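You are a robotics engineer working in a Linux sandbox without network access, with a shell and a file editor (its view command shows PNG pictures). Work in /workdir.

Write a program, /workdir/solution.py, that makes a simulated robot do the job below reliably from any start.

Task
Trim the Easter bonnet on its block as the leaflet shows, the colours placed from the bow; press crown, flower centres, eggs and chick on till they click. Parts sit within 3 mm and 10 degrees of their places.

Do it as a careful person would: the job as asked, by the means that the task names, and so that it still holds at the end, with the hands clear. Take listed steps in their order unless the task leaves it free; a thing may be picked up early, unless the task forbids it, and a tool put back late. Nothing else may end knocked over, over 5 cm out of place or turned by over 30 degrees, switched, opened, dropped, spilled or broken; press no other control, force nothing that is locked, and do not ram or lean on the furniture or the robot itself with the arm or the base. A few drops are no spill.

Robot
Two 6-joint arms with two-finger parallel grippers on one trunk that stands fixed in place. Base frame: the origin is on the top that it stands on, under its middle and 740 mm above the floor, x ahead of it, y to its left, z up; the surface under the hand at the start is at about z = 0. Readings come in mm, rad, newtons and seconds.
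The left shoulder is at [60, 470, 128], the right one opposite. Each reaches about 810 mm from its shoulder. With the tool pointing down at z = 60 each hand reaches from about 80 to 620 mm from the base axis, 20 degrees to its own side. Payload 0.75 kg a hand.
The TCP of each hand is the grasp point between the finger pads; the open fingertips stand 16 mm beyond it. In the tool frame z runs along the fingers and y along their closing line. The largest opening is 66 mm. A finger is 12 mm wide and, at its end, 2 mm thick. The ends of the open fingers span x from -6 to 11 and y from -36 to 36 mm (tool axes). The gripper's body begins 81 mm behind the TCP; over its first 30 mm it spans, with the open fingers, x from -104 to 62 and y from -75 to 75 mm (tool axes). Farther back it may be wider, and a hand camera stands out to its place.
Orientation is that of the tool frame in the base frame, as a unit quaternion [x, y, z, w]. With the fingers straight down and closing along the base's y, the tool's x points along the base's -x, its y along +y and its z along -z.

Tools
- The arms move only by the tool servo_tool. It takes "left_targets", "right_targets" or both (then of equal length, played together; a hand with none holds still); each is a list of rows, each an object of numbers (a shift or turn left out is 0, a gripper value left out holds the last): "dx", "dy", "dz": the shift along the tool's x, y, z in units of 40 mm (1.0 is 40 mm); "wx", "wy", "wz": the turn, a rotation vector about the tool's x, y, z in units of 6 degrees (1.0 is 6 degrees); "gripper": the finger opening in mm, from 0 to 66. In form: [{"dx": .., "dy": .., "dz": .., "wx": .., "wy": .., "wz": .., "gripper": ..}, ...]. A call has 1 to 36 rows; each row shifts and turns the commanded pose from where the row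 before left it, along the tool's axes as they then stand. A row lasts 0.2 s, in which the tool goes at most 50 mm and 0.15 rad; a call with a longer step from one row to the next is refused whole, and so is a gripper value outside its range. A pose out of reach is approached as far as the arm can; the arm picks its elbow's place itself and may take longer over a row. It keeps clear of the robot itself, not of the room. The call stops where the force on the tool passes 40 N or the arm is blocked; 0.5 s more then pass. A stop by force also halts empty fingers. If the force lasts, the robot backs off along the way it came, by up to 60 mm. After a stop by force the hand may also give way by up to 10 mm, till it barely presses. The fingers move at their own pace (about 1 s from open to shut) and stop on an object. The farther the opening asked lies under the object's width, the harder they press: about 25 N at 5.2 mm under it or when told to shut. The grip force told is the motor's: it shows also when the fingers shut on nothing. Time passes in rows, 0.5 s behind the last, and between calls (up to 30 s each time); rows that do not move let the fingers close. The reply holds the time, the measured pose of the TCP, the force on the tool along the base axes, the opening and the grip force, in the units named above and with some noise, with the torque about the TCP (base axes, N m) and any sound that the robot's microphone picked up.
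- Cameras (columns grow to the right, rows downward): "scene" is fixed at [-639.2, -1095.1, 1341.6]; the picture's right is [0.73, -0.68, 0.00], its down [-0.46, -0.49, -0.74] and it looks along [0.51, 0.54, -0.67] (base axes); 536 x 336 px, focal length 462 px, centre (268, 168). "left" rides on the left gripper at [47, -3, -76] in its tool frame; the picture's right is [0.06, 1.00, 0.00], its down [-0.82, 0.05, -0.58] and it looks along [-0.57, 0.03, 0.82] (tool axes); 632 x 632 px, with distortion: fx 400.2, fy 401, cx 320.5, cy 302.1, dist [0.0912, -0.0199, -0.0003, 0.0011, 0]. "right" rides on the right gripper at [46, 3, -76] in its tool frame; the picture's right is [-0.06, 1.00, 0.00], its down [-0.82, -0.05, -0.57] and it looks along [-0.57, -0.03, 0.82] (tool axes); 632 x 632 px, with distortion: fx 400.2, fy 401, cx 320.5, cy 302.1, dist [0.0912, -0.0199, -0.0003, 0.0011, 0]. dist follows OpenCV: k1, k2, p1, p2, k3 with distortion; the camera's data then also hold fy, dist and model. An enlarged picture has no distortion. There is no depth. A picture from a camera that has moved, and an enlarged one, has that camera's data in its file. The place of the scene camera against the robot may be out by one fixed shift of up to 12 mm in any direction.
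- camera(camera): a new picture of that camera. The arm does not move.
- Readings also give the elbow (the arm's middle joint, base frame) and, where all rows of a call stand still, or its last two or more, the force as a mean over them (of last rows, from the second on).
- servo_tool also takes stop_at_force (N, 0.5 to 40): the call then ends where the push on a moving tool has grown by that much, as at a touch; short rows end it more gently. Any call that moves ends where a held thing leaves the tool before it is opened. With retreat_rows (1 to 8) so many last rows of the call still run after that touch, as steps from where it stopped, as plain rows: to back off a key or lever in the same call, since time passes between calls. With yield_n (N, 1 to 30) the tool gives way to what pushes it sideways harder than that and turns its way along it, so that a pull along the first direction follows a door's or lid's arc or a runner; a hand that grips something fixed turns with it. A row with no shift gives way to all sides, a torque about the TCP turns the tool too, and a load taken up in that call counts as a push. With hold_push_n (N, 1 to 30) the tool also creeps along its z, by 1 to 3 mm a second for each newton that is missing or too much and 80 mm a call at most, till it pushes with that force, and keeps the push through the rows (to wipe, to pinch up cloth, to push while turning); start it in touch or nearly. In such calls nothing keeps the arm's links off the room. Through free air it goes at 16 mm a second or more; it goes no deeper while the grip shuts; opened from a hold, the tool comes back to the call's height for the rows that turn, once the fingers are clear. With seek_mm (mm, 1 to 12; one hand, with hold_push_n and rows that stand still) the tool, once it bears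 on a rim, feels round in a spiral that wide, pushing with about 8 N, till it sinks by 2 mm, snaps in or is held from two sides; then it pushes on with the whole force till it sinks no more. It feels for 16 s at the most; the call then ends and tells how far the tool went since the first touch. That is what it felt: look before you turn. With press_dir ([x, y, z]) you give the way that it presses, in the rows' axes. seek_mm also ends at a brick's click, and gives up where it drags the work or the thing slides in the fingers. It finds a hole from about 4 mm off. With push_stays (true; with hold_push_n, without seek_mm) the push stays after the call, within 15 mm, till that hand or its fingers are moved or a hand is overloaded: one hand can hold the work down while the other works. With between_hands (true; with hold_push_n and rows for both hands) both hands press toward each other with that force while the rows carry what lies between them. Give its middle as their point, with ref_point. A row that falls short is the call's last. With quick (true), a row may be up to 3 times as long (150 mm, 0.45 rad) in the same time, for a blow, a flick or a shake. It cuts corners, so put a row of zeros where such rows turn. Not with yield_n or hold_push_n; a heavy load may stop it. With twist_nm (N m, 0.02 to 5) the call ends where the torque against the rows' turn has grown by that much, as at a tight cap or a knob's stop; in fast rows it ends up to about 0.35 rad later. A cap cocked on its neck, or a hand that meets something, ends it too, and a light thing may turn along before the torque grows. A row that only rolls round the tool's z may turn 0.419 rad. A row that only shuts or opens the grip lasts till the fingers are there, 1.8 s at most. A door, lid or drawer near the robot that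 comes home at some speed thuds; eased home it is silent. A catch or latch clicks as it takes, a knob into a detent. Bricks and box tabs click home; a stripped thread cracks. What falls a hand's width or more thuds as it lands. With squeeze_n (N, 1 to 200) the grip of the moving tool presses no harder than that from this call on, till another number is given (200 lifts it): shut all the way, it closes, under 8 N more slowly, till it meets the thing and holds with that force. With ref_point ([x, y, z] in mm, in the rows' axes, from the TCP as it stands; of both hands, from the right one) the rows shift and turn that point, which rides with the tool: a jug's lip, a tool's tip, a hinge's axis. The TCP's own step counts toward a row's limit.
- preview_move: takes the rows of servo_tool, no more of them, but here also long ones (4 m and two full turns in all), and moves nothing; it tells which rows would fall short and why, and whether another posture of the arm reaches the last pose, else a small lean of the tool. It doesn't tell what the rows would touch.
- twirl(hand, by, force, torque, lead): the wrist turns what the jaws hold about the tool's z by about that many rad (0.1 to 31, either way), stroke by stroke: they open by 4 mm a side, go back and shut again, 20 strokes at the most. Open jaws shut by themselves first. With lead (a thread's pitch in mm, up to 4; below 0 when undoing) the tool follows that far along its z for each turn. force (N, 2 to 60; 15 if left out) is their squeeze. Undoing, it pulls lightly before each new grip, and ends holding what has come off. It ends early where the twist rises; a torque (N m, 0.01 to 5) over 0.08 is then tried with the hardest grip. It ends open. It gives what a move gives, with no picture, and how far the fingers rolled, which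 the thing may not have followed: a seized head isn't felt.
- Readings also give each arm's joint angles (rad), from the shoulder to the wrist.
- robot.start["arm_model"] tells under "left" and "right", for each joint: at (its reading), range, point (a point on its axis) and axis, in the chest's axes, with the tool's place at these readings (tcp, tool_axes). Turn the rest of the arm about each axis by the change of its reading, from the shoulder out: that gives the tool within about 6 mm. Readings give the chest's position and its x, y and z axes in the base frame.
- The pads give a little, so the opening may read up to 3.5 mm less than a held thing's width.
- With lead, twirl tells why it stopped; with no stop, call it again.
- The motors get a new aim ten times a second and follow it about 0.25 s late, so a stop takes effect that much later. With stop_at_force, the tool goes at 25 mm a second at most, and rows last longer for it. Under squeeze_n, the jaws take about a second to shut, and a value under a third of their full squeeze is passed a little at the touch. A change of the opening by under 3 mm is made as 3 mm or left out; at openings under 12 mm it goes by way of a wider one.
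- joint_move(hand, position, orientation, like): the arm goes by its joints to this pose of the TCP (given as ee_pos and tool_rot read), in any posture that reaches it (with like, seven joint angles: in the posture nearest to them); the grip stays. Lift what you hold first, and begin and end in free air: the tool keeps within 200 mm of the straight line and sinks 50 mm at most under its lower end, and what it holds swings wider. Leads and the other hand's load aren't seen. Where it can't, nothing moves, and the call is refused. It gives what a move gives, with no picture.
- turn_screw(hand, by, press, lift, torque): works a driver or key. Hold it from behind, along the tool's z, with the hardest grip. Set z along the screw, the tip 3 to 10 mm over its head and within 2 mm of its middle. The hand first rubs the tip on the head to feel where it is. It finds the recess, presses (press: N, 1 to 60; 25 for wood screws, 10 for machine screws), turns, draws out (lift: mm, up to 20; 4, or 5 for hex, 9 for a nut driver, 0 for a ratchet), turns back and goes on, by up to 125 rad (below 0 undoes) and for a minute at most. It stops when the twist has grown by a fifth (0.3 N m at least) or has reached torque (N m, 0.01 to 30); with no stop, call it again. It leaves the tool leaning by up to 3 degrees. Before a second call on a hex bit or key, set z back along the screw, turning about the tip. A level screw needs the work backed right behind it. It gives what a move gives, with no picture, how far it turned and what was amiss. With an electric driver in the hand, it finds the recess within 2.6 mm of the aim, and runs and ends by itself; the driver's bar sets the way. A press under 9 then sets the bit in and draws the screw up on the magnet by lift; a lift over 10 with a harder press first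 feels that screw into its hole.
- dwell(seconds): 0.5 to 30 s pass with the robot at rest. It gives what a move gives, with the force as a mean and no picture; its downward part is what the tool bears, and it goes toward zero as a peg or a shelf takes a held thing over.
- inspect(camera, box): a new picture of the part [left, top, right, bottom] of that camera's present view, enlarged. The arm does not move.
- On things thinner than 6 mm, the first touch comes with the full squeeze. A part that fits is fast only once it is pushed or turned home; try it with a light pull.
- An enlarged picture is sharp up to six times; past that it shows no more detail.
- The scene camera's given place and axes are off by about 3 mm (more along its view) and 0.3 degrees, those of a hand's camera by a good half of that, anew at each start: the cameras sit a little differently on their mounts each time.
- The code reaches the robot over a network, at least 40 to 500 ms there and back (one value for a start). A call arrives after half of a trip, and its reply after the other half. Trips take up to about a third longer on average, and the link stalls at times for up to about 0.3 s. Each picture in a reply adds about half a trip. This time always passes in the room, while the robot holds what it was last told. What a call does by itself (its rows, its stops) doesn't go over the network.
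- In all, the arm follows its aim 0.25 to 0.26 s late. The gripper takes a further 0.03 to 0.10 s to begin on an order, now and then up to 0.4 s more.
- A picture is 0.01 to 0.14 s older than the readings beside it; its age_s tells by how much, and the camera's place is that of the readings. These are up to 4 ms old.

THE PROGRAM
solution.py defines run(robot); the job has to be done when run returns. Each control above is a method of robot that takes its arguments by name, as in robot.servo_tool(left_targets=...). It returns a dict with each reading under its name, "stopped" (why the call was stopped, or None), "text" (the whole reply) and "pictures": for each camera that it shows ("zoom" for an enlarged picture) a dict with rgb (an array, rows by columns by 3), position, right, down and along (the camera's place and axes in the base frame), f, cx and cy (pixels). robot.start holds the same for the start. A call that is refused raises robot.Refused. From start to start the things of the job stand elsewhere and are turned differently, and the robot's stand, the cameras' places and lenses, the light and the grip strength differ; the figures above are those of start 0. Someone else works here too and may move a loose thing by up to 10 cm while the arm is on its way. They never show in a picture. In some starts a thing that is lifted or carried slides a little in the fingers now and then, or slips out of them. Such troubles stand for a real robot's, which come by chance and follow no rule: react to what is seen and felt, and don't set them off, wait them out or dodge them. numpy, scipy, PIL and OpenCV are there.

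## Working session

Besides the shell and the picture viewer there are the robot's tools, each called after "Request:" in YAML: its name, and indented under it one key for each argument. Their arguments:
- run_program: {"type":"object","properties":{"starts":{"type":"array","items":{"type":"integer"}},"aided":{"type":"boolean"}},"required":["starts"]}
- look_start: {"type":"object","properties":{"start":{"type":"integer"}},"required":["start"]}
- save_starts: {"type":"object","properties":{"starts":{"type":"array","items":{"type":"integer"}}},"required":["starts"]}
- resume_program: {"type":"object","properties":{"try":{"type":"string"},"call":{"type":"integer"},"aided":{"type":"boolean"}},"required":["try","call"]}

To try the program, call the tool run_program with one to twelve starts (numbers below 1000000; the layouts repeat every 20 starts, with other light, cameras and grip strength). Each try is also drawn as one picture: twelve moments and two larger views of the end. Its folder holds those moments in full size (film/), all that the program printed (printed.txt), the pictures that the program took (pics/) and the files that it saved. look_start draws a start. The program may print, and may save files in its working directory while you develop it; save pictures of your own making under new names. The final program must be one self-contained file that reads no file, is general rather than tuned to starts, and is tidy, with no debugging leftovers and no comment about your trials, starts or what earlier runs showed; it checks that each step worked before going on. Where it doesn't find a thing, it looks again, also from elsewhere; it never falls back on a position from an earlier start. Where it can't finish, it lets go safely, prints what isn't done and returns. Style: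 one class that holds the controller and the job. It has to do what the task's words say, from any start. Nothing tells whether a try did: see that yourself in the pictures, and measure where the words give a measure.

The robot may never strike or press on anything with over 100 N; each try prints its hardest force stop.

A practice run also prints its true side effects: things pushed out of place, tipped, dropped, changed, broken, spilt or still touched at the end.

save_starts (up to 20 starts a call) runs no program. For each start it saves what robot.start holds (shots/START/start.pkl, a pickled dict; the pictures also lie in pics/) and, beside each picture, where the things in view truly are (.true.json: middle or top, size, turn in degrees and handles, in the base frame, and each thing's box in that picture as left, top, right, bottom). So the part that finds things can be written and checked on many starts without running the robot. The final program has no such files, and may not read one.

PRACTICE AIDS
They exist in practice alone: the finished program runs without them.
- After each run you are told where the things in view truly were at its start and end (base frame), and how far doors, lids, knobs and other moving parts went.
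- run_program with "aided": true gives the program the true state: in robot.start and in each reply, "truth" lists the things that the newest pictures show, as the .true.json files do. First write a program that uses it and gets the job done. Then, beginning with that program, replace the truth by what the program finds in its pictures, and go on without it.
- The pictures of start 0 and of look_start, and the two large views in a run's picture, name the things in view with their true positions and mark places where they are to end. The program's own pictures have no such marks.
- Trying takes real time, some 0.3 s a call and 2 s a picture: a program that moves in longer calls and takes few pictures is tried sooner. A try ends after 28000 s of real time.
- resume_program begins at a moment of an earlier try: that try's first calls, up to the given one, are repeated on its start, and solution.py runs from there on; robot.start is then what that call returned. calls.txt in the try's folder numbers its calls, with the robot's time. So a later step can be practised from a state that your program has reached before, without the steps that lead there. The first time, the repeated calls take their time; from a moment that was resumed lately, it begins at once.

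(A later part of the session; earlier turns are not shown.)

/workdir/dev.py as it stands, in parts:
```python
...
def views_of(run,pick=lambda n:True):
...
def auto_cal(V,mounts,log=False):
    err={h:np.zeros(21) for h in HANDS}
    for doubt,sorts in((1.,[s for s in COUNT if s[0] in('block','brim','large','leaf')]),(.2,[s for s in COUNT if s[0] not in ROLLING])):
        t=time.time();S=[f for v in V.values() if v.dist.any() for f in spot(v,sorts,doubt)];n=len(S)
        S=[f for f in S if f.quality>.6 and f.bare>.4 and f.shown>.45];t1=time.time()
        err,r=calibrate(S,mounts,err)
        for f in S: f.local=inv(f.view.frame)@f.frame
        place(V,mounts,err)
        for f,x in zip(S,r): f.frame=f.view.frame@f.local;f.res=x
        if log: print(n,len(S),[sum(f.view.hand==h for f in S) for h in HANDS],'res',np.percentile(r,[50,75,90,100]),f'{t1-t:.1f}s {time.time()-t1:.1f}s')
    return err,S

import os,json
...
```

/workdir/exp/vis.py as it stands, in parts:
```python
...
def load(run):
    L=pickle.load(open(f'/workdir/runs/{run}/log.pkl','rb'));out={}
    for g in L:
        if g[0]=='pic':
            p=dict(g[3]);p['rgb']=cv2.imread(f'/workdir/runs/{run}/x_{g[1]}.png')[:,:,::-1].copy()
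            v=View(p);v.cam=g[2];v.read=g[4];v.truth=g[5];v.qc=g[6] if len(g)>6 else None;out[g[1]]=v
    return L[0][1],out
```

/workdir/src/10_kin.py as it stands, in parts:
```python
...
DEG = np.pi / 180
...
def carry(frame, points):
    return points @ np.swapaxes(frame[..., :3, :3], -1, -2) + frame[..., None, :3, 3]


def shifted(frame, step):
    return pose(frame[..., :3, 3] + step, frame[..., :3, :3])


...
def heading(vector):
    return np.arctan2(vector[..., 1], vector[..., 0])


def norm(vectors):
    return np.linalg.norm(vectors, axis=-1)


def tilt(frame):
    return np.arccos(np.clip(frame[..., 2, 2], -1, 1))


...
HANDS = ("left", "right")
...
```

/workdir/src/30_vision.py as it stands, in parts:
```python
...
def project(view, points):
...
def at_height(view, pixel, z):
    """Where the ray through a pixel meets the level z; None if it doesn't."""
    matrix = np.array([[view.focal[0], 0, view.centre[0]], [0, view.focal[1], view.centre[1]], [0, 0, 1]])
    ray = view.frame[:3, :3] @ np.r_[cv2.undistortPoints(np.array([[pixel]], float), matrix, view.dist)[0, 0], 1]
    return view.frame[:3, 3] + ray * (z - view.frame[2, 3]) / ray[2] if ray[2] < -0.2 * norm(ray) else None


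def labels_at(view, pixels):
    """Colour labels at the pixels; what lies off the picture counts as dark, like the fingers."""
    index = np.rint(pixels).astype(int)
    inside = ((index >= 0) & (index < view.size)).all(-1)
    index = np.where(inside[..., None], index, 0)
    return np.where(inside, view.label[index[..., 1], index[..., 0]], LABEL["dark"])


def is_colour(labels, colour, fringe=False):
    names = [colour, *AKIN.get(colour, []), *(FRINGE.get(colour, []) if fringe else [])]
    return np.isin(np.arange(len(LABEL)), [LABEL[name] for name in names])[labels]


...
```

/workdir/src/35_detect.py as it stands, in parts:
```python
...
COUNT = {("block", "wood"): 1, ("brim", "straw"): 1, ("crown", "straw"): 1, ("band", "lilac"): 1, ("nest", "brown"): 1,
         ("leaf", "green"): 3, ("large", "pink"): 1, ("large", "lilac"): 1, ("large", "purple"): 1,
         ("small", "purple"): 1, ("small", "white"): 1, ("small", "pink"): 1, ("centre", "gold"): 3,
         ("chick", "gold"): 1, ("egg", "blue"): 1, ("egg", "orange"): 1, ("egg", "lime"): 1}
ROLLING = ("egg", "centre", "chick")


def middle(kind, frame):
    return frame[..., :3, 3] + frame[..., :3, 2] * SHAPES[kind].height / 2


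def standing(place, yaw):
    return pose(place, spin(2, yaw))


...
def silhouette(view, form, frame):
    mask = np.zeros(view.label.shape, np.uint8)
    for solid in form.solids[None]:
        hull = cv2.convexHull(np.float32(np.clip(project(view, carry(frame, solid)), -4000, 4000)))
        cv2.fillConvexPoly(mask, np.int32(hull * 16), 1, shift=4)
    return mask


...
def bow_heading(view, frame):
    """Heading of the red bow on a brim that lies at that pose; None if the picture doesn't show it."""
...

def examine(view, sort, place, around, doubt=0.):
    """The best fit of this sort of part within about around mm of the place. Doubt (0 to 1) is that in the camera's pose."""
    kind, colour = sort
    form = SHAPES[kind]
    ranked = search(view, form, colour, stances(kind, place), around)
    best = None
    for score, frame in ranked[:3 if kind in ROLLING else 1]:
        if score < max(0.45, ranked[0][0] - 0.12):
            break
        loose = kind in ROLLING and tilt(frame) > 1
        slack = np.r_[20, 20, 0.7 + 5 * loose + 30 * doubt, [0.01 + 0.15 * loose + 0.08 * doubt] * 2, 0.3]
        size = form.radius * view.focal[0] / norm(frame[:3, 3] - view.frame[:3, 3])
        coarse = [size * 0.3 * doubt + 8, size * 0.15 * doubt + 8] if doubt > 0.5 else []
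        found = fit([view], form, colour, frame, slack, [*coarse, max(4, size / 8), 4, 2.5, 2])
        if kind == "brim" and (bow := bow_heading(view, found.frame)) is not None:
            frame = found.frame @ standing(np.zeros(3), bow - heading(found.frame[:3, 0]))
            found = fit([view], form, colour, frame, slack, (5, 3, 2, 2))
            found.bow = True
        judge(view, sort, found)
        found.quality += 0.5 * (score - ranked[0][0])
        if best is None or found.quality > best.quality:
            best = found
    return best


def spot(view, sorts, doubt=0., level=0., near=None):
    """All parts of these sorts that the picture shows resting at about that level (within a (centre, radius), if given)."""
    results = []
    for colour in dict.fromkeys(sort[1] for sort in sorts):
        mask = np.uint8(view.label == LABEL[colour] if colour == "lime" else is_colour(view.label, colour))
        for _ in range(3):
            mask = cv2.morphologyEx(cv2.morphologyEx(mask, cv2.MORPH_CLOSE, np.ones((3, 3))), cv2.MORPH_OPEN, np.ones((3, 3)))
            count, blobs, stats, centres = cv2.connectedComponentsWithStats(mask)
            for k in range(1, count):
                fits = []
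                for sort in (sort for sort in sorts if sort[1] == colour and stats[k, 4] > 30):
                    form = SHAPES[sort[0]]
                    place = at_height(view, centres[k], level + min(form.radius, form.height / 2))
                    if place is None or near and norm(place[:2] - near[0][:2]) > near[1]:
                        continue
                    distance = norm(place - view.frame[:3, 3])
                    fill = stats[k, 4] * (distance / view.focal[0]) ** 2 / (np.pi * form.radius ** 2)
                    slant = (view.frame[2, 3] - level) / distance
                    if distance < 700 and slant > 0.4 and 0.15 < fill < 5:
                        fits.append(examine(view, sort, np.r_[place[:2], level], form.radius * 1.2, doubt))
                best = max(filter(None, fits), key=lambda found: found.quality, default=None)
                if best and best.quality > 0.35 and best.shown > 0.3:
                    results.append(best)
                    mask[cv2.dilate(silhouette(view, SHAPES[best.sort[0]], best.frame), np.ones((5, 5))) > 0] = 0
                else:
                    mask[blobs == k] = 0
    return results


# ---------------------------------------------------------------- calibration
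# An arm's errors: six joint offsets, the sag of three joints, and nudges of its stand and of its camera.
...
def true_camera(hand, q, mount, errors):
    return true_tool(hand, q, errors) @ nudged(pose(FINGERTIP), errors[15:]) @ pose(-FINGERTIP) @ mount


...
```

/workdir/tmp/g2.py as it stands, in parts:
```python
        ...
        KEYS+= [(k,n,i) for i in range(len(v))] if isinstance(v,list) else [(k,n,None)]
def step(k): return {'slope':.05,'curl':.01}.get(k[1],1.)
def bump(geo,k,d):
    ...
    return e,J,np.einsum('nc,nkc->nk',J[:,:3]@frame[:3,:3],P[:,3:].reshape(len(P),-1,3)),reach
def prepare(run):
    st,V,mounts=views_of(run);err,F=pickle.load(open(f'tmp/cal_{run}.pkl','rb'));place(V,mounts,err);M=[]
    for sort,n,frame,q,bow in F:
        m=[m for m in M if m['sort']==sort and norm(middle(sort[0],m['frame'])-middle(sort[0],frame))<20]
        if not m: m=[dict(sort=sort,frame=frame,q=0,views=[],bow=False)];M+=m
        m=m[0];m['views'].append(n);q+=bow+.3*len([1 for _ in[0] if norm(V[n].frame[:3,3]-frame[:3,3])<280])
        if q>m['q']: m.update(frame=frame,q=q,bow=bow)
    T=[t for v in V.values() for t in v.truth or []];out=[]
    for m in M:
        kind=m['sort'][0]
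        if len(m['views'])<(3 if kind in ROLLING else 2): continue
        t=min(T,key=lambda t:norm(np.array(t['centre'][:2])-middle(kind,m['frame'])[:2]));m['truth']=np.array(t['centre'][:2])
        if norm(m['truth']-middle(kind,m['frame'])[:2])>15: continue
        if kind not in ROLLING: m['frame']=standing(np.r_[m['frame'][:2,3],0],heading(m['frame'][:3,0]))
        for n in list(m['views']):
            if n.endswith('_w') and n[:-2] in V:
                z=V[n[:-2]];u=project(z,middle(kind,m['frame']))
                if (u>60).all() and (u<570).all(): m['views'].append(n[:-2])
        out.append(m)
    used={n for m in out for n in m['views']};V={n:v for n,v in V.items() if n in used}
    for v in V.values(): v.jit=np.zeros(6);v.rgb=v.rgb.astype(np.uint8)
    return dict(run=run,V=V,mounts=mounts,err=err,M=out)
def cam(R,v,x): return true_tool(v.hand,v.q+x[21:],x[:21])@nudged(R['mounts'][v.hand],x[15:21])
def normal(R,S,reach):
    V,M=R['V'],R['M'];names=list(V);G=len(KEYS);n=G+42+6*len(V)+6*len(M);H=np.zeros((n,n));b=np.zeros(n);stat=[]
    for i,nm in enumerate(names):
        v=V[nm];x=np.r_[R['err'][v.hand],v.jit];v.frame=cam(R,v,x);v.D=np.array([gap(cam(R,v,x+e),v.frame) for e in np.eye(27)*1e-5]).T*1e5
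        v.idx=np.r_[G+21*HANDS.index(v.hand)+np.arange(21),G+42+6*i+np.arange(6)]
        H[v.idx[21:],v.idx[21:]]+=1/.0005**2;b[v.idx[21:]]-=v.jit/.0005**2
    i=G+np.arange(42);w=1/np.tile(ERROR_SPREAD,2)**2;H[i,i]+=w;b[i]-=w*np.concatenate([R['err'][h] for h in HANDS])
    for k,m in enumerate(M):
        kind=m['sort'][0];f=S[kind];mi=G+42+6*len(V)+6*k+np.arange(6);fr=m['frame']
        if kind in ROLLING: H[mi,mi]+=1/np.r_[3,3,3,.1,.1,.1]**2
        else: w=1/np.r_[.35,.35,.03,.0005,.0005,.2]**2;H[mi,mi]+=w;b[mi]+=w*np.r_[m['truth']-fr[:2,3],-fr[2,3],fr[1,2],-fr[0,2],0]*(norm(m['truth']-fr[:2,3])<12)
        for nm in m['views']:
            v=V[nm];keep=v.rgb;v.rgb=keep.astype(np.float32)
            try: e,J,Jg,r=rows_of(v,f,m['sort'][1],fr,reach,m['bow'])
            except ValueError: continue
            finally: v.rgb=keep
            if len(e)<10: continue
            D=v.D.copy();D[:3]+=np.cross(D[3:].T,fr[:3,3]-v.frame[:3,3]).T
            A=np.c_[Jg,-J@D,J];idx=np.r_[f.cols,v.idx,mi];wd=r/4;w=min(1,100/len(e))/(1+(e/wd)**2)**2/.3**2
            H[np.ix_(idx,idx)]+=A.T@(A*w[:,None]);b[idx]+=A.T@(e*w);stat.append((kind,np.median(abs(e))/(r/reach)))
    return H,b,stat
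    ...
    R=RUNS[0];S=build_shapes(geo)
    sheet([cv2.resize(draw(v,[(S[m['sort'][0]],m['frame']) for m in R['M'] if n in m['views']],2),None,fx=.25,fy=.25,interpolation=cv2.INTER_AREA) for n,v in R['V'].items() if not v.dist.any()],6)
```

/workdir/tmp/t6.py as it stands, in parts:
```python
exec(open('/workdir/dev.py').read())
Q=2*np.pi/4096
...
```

View /workdir/tmp/m.png

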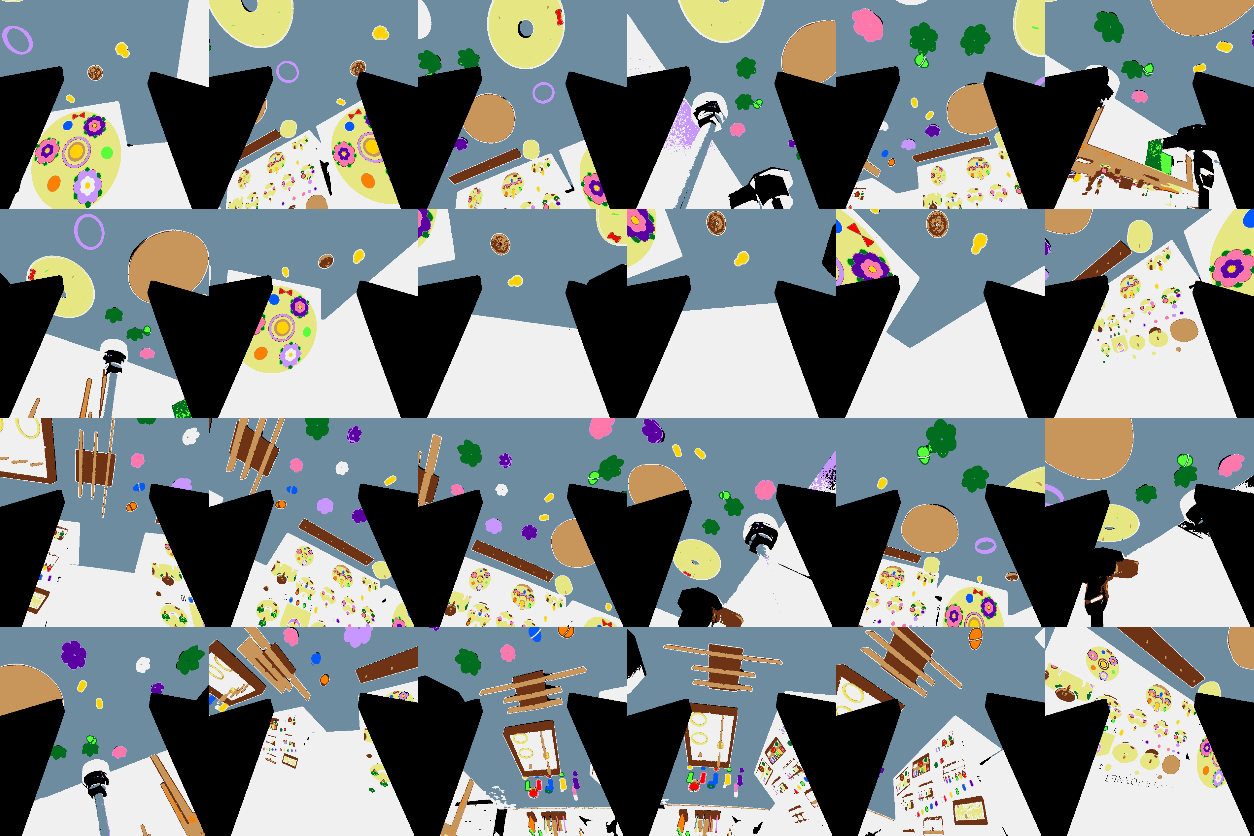

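```bash
cd /workdir && python - <<'E'
p='src/35_detect.py';s=open(p).read()
a=s.index('def spot(');b=s.index('# ---------------------------------------------------------------- calibration')
s=s[:a]+'''def spot(view, sorts, doubt=0., near=None):
    """All parts of these sorts that the picture shows on the table (within a (centre, radius), if given)."""
    results, bare = [], cv2.integral(np.uint8(view.label == LABEL["table"]))
    for colour in dict.fromkeys(sort[1] for sort in sorts):
        mask = np.uint8(view.label == LABEL[colour] if colour == "lime" else is_colour(view.label, colour))
        for _ in range(3):
            mask = cv2.morphologyEx(cv2.morphologyEx(mask, cv2.MORPH_CLOSE, np.ones((3, 3))), cv2.MORPH_OPEN, np.ones((3, 3)))
            count, blobs, stats, centres = cv2.connectedComponentsWithStats(mask)
            for k in range(1, count):
                left, top = np.maximum(stats[k, :2] - stats[k, 2:4].max(), 0)
                right, bottom = np.minimum(stats[k, :2] + stats[k, 2:4] + stats[k, 2:4].max(), view.size)
                on_table = bare[bottom, right] - bare[top, right] - bare[bottom, left] + bare[top, left] > stats[k, 4] / 2
                fits = []
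                for sort in (sort for sort in sorts if sort[1] == colour and stats[k, 4] > 30 and on_table):
                    form = SHAPES[sort[0]]
                    place = at_height(view, centres[k], min(form.radius, form.height / 2))
                    if place is None or norm(place[:2] - (near or WORK_AREA)[0][:2]) > (near or WORK_AREA)[1]:
                        continue
                    distance = norm(place - view.frame[:3, 3])
                    fill = stats[k, 4] * (distance / view.focal[0]) ** 2 / (np.pi * form.radius ** 2)
                    if distance < 650 and view.frame[2, 3] > 0.45 * distance and 0.2 < fill < 5:
                        fits.append(examine(view, sort, np.r_[place[:2], 0], form.radius * 1.2, doubt))
                best = max(filter(None, fits), key=lambda found: found.quality, default=None)
                if best and best.quality > 0.35 and best.shown > 0.3:
                    results.append(best)
                    mask[cv2.dilate(silhouette(view, SHAPES[best.sort[0]], best.frame), np.ones((5, 5))) > 0] = 0
                else:
                    mask[blobs == k] = 0
    return results


def coloured(view, sort, frame):
    """The share of the part's silhouette that has its colour; None if the picture shows less than half of it."""
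    form = SHAPES[sort[0]]
    points = np.vstack(form.solids[None])[::7]
    points = carry(frame, points if sort[0] == "band" else points * 0.75 + np.array([0, 0, points[:, 2].mean()]) * 0.25)
    labels = labels_at(view, project(view, points))
    clear = (labels != LABEL["dark"]) & ((points - view.frame[:3, 3]) @ view.frame[:3, 2] > 20)
    return np.mean(is_colour(labels[clear], sort[1], True)) if clear.mean() > 0.5 else None


def apart(one, other):
    return norm(middle(one.sort[0], one.frame) - middle(other.sort[0], other.frame))


def clash(one, other):
    """Whether these two can't both be where they seem to be."""
    sizes = sorted(SHAPES[found.sort[0]].radius for found in (one, other))
    nested = (one.sort[0] in ROLLING) != (other.sort[0] in ROLLING) and one.sort[1] != other.sort[1]
    return apart(one, other) < 0.7 * sum(sizes) and not nested


def gather(sightings, views, known=()):
    """Merge what several pictures show into things, and keep the best attested ones that are not among the known."""
    groups = []
    for found in sorted(sightings, key=lambda found: -found.quality * found.points ** 0.3):
        alike = [group for group in groups if group[0].sort == found.sort and clash(group[0], found)]
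        alike[0].append(found) if alike else groups.append([found])
    candidates = []
    for group in groups:
        sort, form, shown = group[0].sort, SHAPES[group[0].sort[0]], [found.view for found in group[:5]]
        trials = [fit(shown, form, sort[1], found.frame, slack_of(sort[0], found.frame), (5, 3, 2))
                  for found in group[:3 if sort[0] in ROLLING else 1]]
        best = max(trials, key=lambda trial: trial.share)
        shares = [share for view in views if (share := coloured(view, sort, best.frame)) is not None]
        if shares and np.median(shares) > 0.5:
            score = np.mean(shares) * np.sqrt(len(group)) * np.mean([found.quality for found in group[:3]]) * best.share
            candidates.append(SimpleNamespace(sort=sort, kind=sort[0], frame=best.frame, score=score))
    things = list(known)
    for thing in sorted(candidates, key=lambda thing: -thing.score):
        wanted = sum(other.sort == thing.sort for other in things) < COUNT[thing.sort]
        if wanted and thing.score > 0.2 and not any(clash(thing, other) for other in things):
            things.append(thing)
    return things[len(known):]


'''+s[b:]
s=s.replace('''        loose = kind in ROLLING and tilt(frame) > 1
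        slack = np.r_[20, 20, 0.7 + 5 * loose + 30 * doubt, [0.01 + 0.15 * loose + 0.08 * doubt] * 2, 0.3]
''','''        slack = slack_of(kind, frame) + doubt * np.array([0, 0, 30, 0.08, 0.08, 0])
''')
s=s.replace('''def examine(''','''def slack_of(kind, frame):
    """How far the pose of a resting part is free to differ from the one assumed."""
    return np.r_[20, 20, 6 if kind in ROLLING else 1, [0.15 if tilt(frame) > 0.1 else 0.01] * 2, 0.3]


def examine(''')
s=s.replace('''ROLLING = ("egg", "centre", "chick")
''','''ROLLING = ("egg", "centre", "chick")
WORK_AREA = (np.array([150., 100.]), 800.)
''')
open(p,'w').write(s)
E
cat > tmp/t7.py <<'E'
exec(open('/workdir/dev.py').read())
cv2.setNumThreads(1)
for run in sys.argv[1:]:
    st,V,mounts=views_of(run);err,S=auto_cal(V,mounts,True);W=[v for v in V.values() if v.dist.any()]
    t=time.time();F=[f for v in W for f in spot(v,[s for s in COUNT if s[0] in ROLLING],0.)];t1=time.time()
    T=gather(S.all+F,W);print(run,'spot %.1f gather %.1f'%(t1-t,time.time()-t1),len(T),[s for s in COUNT if sum(t.sort==s for t in T)<COUNT[s]])
    TT={(t['name'],tuple(t['centre'])) for v in V.values() for t in v.truth or []};out=[]
    for t in T:
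        d=min([norm(np.array(c[:2])-middle(t.kind,t.frame)[:2]) for n,c in TT]);out.append(f'{t.kind}/{t.sort[1][:3]} {t.score:.1f} {d:.0f}'+(' z%.0f t%.0f'%(middle(t.kind,t.frame)[2],tilt(t.frame)/DEG) if t.kind in ROLLING else ''))
    print('   ','; '.join(out))
    pickle.dump((err,T),open(f'tmp/c2_{run}.pkl','wb'))
E
python - <<'E'
p='/workdir/dev.py';s=open(p).read()
s=s.replace("n=len(S)\n","n=len(S);A=S\n").replace("        for f in S: f.local=inv","        for f in A: f.local=inv").replace("        for f,x in zip(S,r): f.frame=f.view.frame@f.local;f.res=x\n","        for f in A: f.frame=f.view.frame@f.local\n").replace("    return err,S\n","    return err,SimpleNamespace(good=S,all=A)\n")
open(p,'w').write(s)
E
(OMP_NUM_THREADS=1 python tmp/t7.py 010_start{0,1,2,3,4} 009_start10 > tmp/a.txt 2>&1 &  OMP_NUM_THREADS=1 python tmp/t7.py 010_start{5,6,7,8,9} > tmp/b.txt 2>&1; wait); cat tmp/a.txt tmp/b.txt
```

```text
60 46 [15, 31] res [ 4.75  9.11 10.71 13.16] 6.9s 0.8s
100 68 [28, 40] res [ 2.53  4.62  8.35 16.83] 10.6s 1.0s
010_start0 spot 8.4 gather 1.8 21 []
    crown/str 2.5 10; chick/gol 2.4 9 z13 t95; brim/str 2.3 10; large/lil 2.1 10; egg/ora 1.9 11 z20 t96; block/woo 1.9 10; large/pin 1.7 9; band/lil 1.7 10; nest/bro 1.6 10; centre/gol 1.6 11 z6 t86; small/pur 1.4 8; egg/lim 1.3 55 z9 t98; centre/gol 1.3 81 z7 t95; centre/gol 1.2 10 z7 t75; leaf/gre 1.2 10; leaf/gre 1.2 10; large/pur 1.2 9; small/whi 1.1 12; small/pin 0.7 12; egg/blu 0.6 10 z10 t103; leaf/gre 0.6 12
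59 47 [18, 29] res [ 3.65  7.48 10.67 17.92] 6.1s 0.5s
114 83 [32, 51] res [ 3.12  4.48  7.56 17.64] 10.6s 0.8s
010_start1 spot 7.0 gather 1.9 21 []
    crown/str 2.5 1; egg/lim 2.3 13 z15 t92; brim/str 2.2 3; egg/ora 2.0 184 z24 t92; block/woo 2.0 1; small/whi 1.9 2; chick/gol 1.8 2 z14 t96; large/pin 1.7 1; large/lil 1.6 1; large/pur 1.5 2; small/pin 1.4 1; leaf/gre 1.4 2; band/lil 1.4 1; leaf/gre 1.4 2; small/pur 1.3 2; nest/bro 1.2 1; centre/gol 1.1 1 z7 t91; centre/gol 1.1 74 z8 t88; leaf/gre 1.0 2; centre/gol 0.8 145 z5 t92; egg/blu 0.3 81 z8 t103
77 64 [29, 35] res [ 4.    6.78 11.35 44.55] 6.6s 0.7s
117 84 [38, 46] res [ 2.91  4.07  6.17 12.84] 9.7s 1.0s
010_start2 spot 6.7 gather 2.0 21 []
    brim/str 2.3 6; egg/ora 2.2 68 z10 t102; crown/str 2.1 7; nest/bro 2.0 7; block/woo 2.0 6; large/pin 1.8 9; small/pin 1.8 7; large/lil 1.7 7; leaf/gre 1.7 4; large/pur 1.7 5; small/pur 1.6 5; centre/gol 1.6 6 z7 t87; chick/gol 1.4 7 z12 t95; egg/lim 1.4 47 z7 t103; centre/gol 1.4 32 z7 t101; leaf/gre 1.4 7; centre/gol 1.4 210 z8 t104; leaf/gre 1.3 6; band/lil 1.3 6; small/whi 1.1 6; egg/blu 0.7 103 z12 t89
74 58 [30, 28] res [ 4.68 10.44 14.14 22.38] 7.1s 0.6s
138 87 [43, 44] res [ 2.86  4.23  5.91 15.38] 11.8s 1.0s
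010_start3 spot 6.0 gather 1.8 21 []
    crown/str 2.6 4; brim/str 2.5 4; large/pin 2.1 1; large/lil 2.0 1; small/pin 1.9 4; nest/bro 1.9 5; block/woo 1.8 4; large/pur 1.7 2; egg/lim 1.7 59 z9 t100; chick/gol 1.6 6 z14 t98; small/pur 1.5 5; egg/ora 1.5 70 z9 t101; leaf/gre 1.4 5; leaf/gre 1.3 2; small/whi 1.2 3; leaf/gre 1.2 3; centre/gol 1.1 6 z7 t92; band/lil 1.1 4; centre/gol 1.1 131 z6 t84; centre/gol 1.0 40 z6 t96; egg/blu 0.6 3 z10 t100
62 50 [28, 22] res [ 5.63  8.91 12.26 60.43] 5.9s 0.7s
111 75 [36, 39] res [ 2.94  4.99  7.73 15.29] 10.4s 0.9s
010_start4 spot 6.3 gather 1.9 21 []
    crown/str 2.9 1; brim/str 2.2 1; block/woo 1.9 2; large/pin 1.7 1; chick/gol 1.7 1 z12 t95; large/lil 1.6 1; nest/bro 1.6 1; large/pur 1.5 1; egg/lim 1.5 87 z21 t91; band/lil 1.4 2; small/pur 1.4 1; small/whi 1.4 1; small/pin 1.3 2; egg/ora 1.2 38 z9 t81; egg/blu 1.1 1 z9 t94; leaf/gre 1.1 1; centre/gol 1.0 1 z8 t94; centre/gol 1.0 53 z6 t87; centre/gol 0.9 2 z5 t94; leaf/gre 0.9 1; leaf/gre 0.6 2
75 48 [47, 1] res [ 4.25  7.63 10.39 15.32] 7.6s 0.5s
122 79 [78, 1] res [  1.9    3.92   6.74 294.73] 13.2s 0.8s
009_start10 spot 9.5 gather 1.8 20 [('leaf', 'green')]
    crown/str 4.0 9; egg/ora 3.0 8 z15 t98; brim/str 2.9 5; chick/gol 2.5 7 z13 t96; band/lil 2.1 7; block/woo 2.1 7; nest/bro 2.1 6; centre/gol 1.6 7 z7 t83; egg/lim 1.5 12 z12 t100; small/whi 1.4 9; centre/gol 1.2 70 z7 t101; centre/gol 1.1 9 z21 t1; leaf/gre 1.1 9; leaf/gre 1.0 11; large/pur 0.9 11; small/pur 0.8 12; egg/blu 0.7 10 z6 t101; large/lil 0.6 8; small/pin 0.5 18; large/pin 0.3 6
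74 58 [30, 28] res [ 4.14  7.19 14.27 18.15] 7.5s 0.8s
122 86 [42, 44] res [ 2.8   4.23  6.12 16.55] 12.4s 1.0s
010_start5 spot 7.7 gather 2.0 21 []
    brim/str 2.4 5; chick/gol 2.1 5 z13 t97; large/pin 2.0 2; crown/str 1.9 5; block/woo 1.8 3; leaf/gre 1.7 1; nest/bro 1.7 6; small/whi 1.7 1; leaf/gre 1.6 4; small/pin 1.6 2; egg/lim 1.5 66 z22 t84; egg/ora 1.5 64 z10 t100; large/pur 1.5 3; leaf/gre 1.4 3; band/lil 1.3 5; small/pur 1.3 1; large/lil 1.3 4; centre/gol 1.1 69 z7 t105; egg/blu 1.0 87 z11 t98; centre/gol 0.9 1 z8 t95; centre/gol 0.8 35 z5 t78
66 51 [29, 22] res [ 5.86 10.17 14.93 18.23] 6.4s 0.6s
128 74 [38, 36] res [ 3.12  5.14  8.51 16.33] 12.1s 1.0s
010_start6 spot 7.2 gather 2.1 21 []
    crown/str 2.5 7; brim/str 2.2 7; large/lil 1.9 2; block/woo 1.8 6; chick/gol 1.8 9 z14 t91; small/whi 1.5 7; small/pur 1.5 5; nest/bro 1.4 9; large/pin 1.4 4; egg/ora 1.4 88 z12 t83; leaf/gre 1.4 5; leaf/gre 1.2 4; small/pin 1.1 6; egg/lim 1.1 61 z10 t101; band/lil 1.1 7; centre/gol 1.0 7 z17 t92; leaf/gre 0.9 2; centre/gol 0.8 155 z8 t83; large/pur 0.8 6; egg/blu 0.5 3 z10 t85; centre/gol 0.4 82 z19 t0
79 45 [29, 16] res [ 5.21  8.59 11.62 18.  ] 7.8s 0.7s
109 68 [47, 21] res [ 3.17  4.94  6.08 11.71] 11.5s 0.7s
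010_start7 spot 6.2 gather 1.3 21 []
    brim/str 2.4 2; crown/str 2.0 3; egg/lim 2.0 52 z10 t77; egg/ora 1.8 35 z13 t84; large/pur 1.7 3; large/lil 1.7 3; leaf/gre 1.6 4; large/pin 1.6 2; block/woo 1.6 2; centre/gol 1.6 92 z7 t79; centre/gol 1.5 3 z12 t105; nest/bro 1.4 3; centre/gol 1.3 116 z8 t82; band/lil 1.2 3; small/whi 1.1 1; leaf/gre 1.1 2; small/pin 1.1 4; small/pur 1.0 4; leaf/gre 0.9 3; chick/gol 0.7 4 z8 t93; egg/blu 0.6 89 z10 t98
68 45 [27, 18] res [ 3.92  6.06  8.26 13.76] 6.5s 0.7s
120 72 [46, 26] res [ 3.19  5.06  5.65 10.75] 11.0s 0.8s
010_start8 spot 7.2 gather 1.8 21 []
    egg/ora 3.0 86 z12 t100; brim/str 2.3 5; small/whi 2.3 5; large/pin 2.2 3; large/lil 2.0 3; block/woo 2.0 4; crown/str 1.8 5; egg/lim 1.6 53 z11 t89; centre/gol 1.5 107 z6 t95; leaf/gre 1.3 4; band/lil 1.3 4; leaf/gre 1.3 5; centre/gol 1.2 88 z10 t93; centre/gol 1.2 4 z8 t98; small/pin 1.2 1; chick/gol 1.2 5 z12 t95; nest/bro 0.9 3; large/pur 0.8 4; leaf/gre 0.6 3; small/pur 0.6 6; egg/blu 0.4 20 z15 t88
90 85 [42, 43] res [ 5.18  8.31 13.15 15.92] 6.8s 0.6s
147 103 [40, 63] res [ 2.94  4.69  7.34 13.56] 10.7s 0.9s
010_start9 spot 7.5 gather 1.9 21 []
    crown/str 3.3 4; brim/str 2.3 3; leaf/gre 2.2 1; block/woo 2.0 4; egg/lim 2.0 44 z9 t105; nest/bro 1.9 5; chick/gol 1.8 5 z14 t97; small/whi 1.8 3; egg/ora 1.8 56 z10 t94; large/lil 1.6 4; large/pur 1.6 4; small/pin 1.4 4; leaf/gre 1.4 2; centre/gol 1.4 124 z5 t100; large/pin 1.4 0; centre/gol 1.3 5 z8 t95; band/lil 1.2 4; small/pur 1.1 2; leaf/gre 1.0 3; centre/gol 0.9 65 z5 t99; egg/blu 0.8 6 z11 t100
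```

```bash
cd /workdir && python - <<'E'
p='tmp/g2.py';s=open(p).read()
a=s.index('def prepare');b=s.index('def normal')
s=s[:a]+'''def prepare(run):
    st,V,mounts=views_of(run);err,TH=pickle.load(open(f'tmp/c2_{run}.pkl','rb'));place(V,mounts,err);out=[]
    T=np.array([t['centre'][:2] for v in V.values() for t in v.truth or []])
    near=lambda t:T[norm(T-middle(t.kind,t.frame)[:2]).argmin()]
    d=np.r_[np.median([near(t)-t.frame[:2,3] for t in TH if t.kind not in ROLLING],0),0]
    for h in HANDS: err[h][9:12]+=d
    place(V,mounts,err)
    for t in TH:
        t.frame=shifted(t.frame,d);form=SHAPES[t.kind];m=dict(sort=t.sort,frame=t.frame,views=[],bow=False,truth=near(t))
        if t.kind=='brim':
            b=[x for v in V.values() if (x:=bow_heading(v,t.frame)) is not None];m['frame']=standing(t.frame[:3,3],np.angle(np.exp(1j*np.array(b)).sum()));m['bow']=True
        if t.kind not in ROLLING:
            m['frame']=standing(np.r_[m['frame'][:2,3],0],heading(m['frame'][:3,0]))
            if any(o.kind in ROLLING and apart(o,t)<form.radius+10 for o in TH): continue
        for n,v in V.items():
            dist=norm(v.frame[:3,3]-t.frame[:3,3]);sc=v.focal[0]/dist
            if (run[:3]=='009' and v.hand=='right') or dist>520 or (coloured(v,t.sort,t.frame) or 0)<.7 or form.radius*sc<10: continue
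            m['views'].append(n)
        if len(m['views'])>=2: out.append(m)
    used={n for m in out for n in m['views']};V={n:v for n,v in V.items() if n in used}
    for v in V.values(): v.jit=np.zeros(6);v.rgb=np.clip(v.rgb,0,255).astype(np.uint8)
    return dict(run=run,V=V,mounts=mounts,err=err,M=out)
def cam(R,v,x): return true_camera(v.hand,v.q+x[21:],R['mounts'][v.hand],x[:21])
'''+s[b:]
s=s.replace("def step(k): return {'slope':.05,'curl':.01}.get(k[1],1.)","def step(k): return {'slope':.05,'curl':.01,'sheet':.2,'floor':.4,'foot':.5,'hole':.3}.get(k[1],1.)")
s=s.replace("w=min(1,100/len(e))/(1+(e/wd)**2)**2/.3**2","w=min(1,100/len(e))/(1+(e/wd)**2)**2/.3**2*(1 if v.dist.any() else .6)")
s=s.replace("*(norm(m['truth']-fr[:2,3])<12)","*(norm(m['truth']-fr[:2,3])<8)").replace("fx=.25,fy=.25","fx=.25,fy=.25").replace("if not v.dist.any()],6)","if not v.dist.any() and n[:2] in('L0','L1','L2','S0','S1','ri','ce','ne','eg','ch')],4)")
open(p,'w').write(s)
E
time python tmp/g2.py "[10,8,6,5,4,3,3,2.5,2.5]" 009_start10 010_start{0,1,2,3,4,5,6,7,8,9}
```

```text
10 leaf:0.83 large:0.64 small:0.83 egg:0.91 centre:0.47 chick:0.35 crown:0.25 band:0.41 nest:0.50 block:0.79 brim:0.37
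8 leaf:0.65 large:0.53 small:0.58 egg:0.62 centre:0.46 chick:0.29 crown:0.15 band:0.28 nest:0.36 block:0.40 brim:0.19
6 leaf:0.35 large:0.33 small:0.36 egg:0.43 centre:0.30 chick:0.30 crown:0.18 band:0.28 nest:0.37 block:0.33 brim:0.23
5 leaf:0.31 large:0.27 small:0.32 egg:0.39 centre:0.26 chick:0.29 crown:0.17 band:0.27 nest:0.35 block:0.30 brim:0.21
4 leaf:0.29 large:0.26 small:0.31 egg:0.39 centre:0.26 chick:0.27 crown:0.18 band:0.26 nest:0.36 block:0.30 brim:0.18
3 leaf:0.30 large:0.25 small:0.29 egg:0.37 centre:0.25 chick:0.28 crown:0.18 band:0.26 nest:0.35 block:0.29 brim:0.17
3 leaf:0.29 large:0.24 small:0.30 egg:0.36 centre:0.21 chick:0.27 crown:0.17 band:0.26 nest:0.32 block:0.28 brim:0.17
2.5 leaf:0.29 large:0.23 small:0.29 egg:0.34 centre:0.21 chick:0.27 crown:0.16 band:0.24 nest:0.32 block:0.28 brim:0.16
2.5 leaf:0.28 large:0.23 small:0.29 egg:0.33 centre:0.21 chick:0.27 crown:0.16 band:0.23 nest:0.33 block:0.27 brim:0.15
leaf {'foot': 22.66, 'floor': 4.87, 'hole': 2.4, 'root': 18.87, 'slope': 0.739, 'length': 15.1, 'sheet': -0.05, 'curl': -0.0039, 'widths': [11.37, 11.03, 10.26, 8.93, 7.37, 5.65, 3.89, 2.13, 0.6], 'radius': 30.0, 'height': 12.0}
large {'foot': 14.27, 'floor': 1.7, 'hole': 2.66, 'root': 11.54, 'slope': 0.8418, 'length': 21.13, 'sheet': 0.14, 'curl': 0.0036, 'widths': [8.52, 9.01, 8.91, 10.3, 9.59, 8.33, 6.57, 4.46, 1.67], 'radius': 25.5, 'height': 17.0}
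small {'foot': 8.95, 'floor': 1.66, 'hole': 2.65, 'root': 8.24, 'slope': 1.0848, 'length': 17.9, 'sheet': 0.47, 'curl': 0.0102, 'widths': [5.29, 6.45, 5.82, 6.68, 6.21, 5.42, 4.34, 2.94, 1.13], 'radius': 16.5, 'height': 17.0}
egg {'r': [6.51, 10.03, 12.14, 12.7, 12.07, 10.4, 8.23, 5.46, 0.16], 'top': 33.93, 's0': 13.51, 's1': 16.05, 'sr': 12.48}
centre {'r': [6.04, 7.27, 7.79, 8.08, 7.91, 6.61], 'top': 23.98}
chick {'r': [7.96, 11.25, 13.16, 13.88, 11.74, 6.98], 'head': [1.93, 0.47, 31.07], 'hr': 9.42, 'wing': [-0.88, 9.56, 14.39], 'wr': [8.56, 4.42, 7.66]}
crown {'r0': 27.48, 'r1': 27.47, 'z1': 25.43, 'r2': 25.36, 'top': 33.14, 'pin': 51.45, 'pr': 1.98}
band {'outer': 31.07, 'inner': 28.16, 'height': 13.09}
nest {'r': [17.94, 21.81, 22.43, 19.24], 'z': [2.47, 5.56, 7.96, 12.47], 'inner': 16.79, 'floor': 2.09, 'hole': 2.72}
block {'top': 39.53, 'post': 21.11, 'chamfer': 3.65}
brim {'sheet': 2.42, 'orbit': 65.99, 'stem': 24.96, 'peg': 19.66, 'pr': 2.0, 'inner': 21.0, 'outer': 23.5, 'collar': 17.4, 'bow': [83.21, 5.36, 10.58, 6.77]}
t10 l [-0.63  0.55  0.04  2.61 -0.37 -0.41] [-0.06  0.09 -2.44] [-1.52 -2.33 -0.13] [ 0.3  -0.68 -0.1 ] [-0.18 -0.5   0.16] [ 0.2  -0.15  0.02]
t10 r [0. 0. 0. 0. 0. 0.] [0. 0. 0.] [0. 0. 0.] [0. 0. 0.] [0. 0. 0.] [0. 0. 0.]
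rt0 l [-0.7   0.55 -0.8   2.48 -2.74  2.37] [-0.29 -0.38 -0.85] [-12.73  -0.52  -2.88] [-0.13 -0.22 -0.11] [ 0.85  0.5  -0.18] [ 0.23 -0.24 -0.01]
rt0 r [-0.86  0.44  0.26  3.33 -2.55 -3.43] [-0.39 -1.18  0.36] [-9.  -3.4  0.6] [ 0.04 -0.3  -0.14] [-0.04  0.26 -0.02] [-0.12 -0.3  -0.03]
rt1 l [-0.1   0.56 -0.46  0.23  1.29 -2.71] [-0.99 -0.53  1.43] [ 3.55  1.49 -0.66] [ 0.44 -0.31 -0.02] [0.47 0.31 0.85] [ 0.23 -0.29 -0.02]
rt1 r [ 0.87 -0.26  0.52 -3.09 -1.69 -3.15] [ 0.43 -2.77  2.69] [-5.77  1.36 -1.79] [-0.2   0.04  0.14] [ 0.74  0.41 -0.74] [-0.14 -0.24 -0.03]
rt2 l [-0.75  0.55  0.25  2.67  1.07  1.34] [-0.14 -1.85 -2.56] [ 3.5  -1.42 -0.45] [ 0.09 -0.47 -0.12] [-0.03 -0.34  0.73] [ 0.02 -0.31  0.02]
rt2 r [-1.26  0.33 -0.42  4.32  1.65 -2.12] [-0.36  1.18  0.55] [ 3.75 -4.47 -2.3 ] [ 0.54 -0.08 -0.2 ] [-0.73  0.2  -0.3 ] [ 0.22 -0.   -0.02]
rt3 l [-0.53 -0.24 -0.84  2.29 -2.01  0.8 ] [ 0.31  1.39 -8.93] [-8.55 -1.49 -1.73] [ 0.25  0.28 -0.09] [ 0.76 -0.45 -0.71] [-0.01 -0.31  0.02]
rt3 r [-0.72  0.52 -0.4   2.7   0.33 -1.48] [-0.41 -0.3   0.79] [ 0.7  -3.48 -0.38] [ 0.35  0.12 -0.12] [ 0.1   0.31 -0.4 ] [-0.12 -0.15 -0.02]
rt4 l [-0.84 -0.1  -0.06  3.19 -0.53 -2.05] [-0.06 -0.22 -3.8 ] [-2.45 -0.66 -1.99] [ 0.    0.05 -0.13] [ 0.03  0.25 -0.71] [ 0.17 -0.13 -0.02]
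rt4 r [ 0.58  0.47  0.38 -2.09 -0.85 -2.68] [-0.54 -2.21  1.14] [-2.12  1.32  1.04] [-0.44 -0.19  0.09] [ 0.88 -0.88  0.73] [-0.28 -0.26  0.02]
rt5 l [-0.   -0.11 -0.16  0.36 -2.32 -2.42] [ 0.32  0.48 -1.05] [-8.28  0.79 -0.03] [-0.14  0.05 -0.  ] [ 0.33 -0.04  0.15] [ 0.17 -0.19 -0.01]
rt5 r [-0.55  0.13 -0.02  2.03  0.16 -3.38] [ 0.19 -0.62  1.11] [-0.55 -2.31 -0.33] [ 0.06 -0.2  -0.09] [ 0.02  0.22 -0.12] [-0.06 -0.13 -0.02]
rt6 l [-0.45 -0.22 -0.11  1.38  1.76 -1.85] [0.4  0.86 1.63] [ 7.56 -0.28  0.13] [ 0.14 -0.07 -0.07] [0.34 0.21 0.96] [ 0.1  -0.34 -0.02]
rt6 r [ 0.13 -0.63  0.19 -0.23 -1.07  1.52] [ 0.8  -0.31  4.9 ] [-1.51 -0.13 -1.68] [-0.1   0.2   0.02] [-0.15  0.5  -0.27] [ 0.01 -0.19 -0.01]
rt7 l [-0.63 -0.26  0.53  2.55 -1.02 -2.92] [ 0.36 -0.98  1.46] [-2.61 -2.16  0.77] [ 0.21 -0.2  -0.1 ] [-0.29 -0.12  0.44] [ 0.11 -0.07 -0.01]
rt7 r [ 0.52 -0.35  0.4  -2.03  0.56  0.63] [ 1.01  0.25 -0.24] [ 4.28  1.16 -2.12] [-0.26 -0.64  0.08] [ 0.07  0.76 -0.04] [ 0.04 -0.21 -0.03]
rt8 l [ 0.05 -0.39 -0.07 -0.02 -0.47 -1.99] [ 0.37 -0.83  0.55] [-3.29 -0.22  0.62] [0.09 0.29 0.01] [-0.15  0.04  0.69] [ 0.17 -0.14 -0.01]
rt8 r [ 1.4   0.88 -0.28 -4.81 -2.36  5.39] [-0.54  0.13  2.02] [-7.97  2.28 -0.77] [-0.32 -0.58  0.22] [0.05 0.3  0.24] [-0.15 -0.13  0.01]
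rt9 l [-0.28 -0.12 -0.73  1.2  -0.3   0.49] [-0.32  0.86 -3.36] [-3.16 -0.85 -0.18] [ 0.2   0.41 -0.04] [ 0.22  0.04 -0.11] [ 0.16 -0.09  0.  ]
rt9 r [ 0.85  0.15 -0.2  -2.86  1.4   0.03] [-0.19 -0.77 -0.7 ] [ 2.93  0.44 -1.61] [-0.04  0.06  0.14] [-0.31 -0.23 -0.03] [-0.16 -0.2   0.01]
real	1m44.564s
user	1m45.479s
sys	0m1.482s
```

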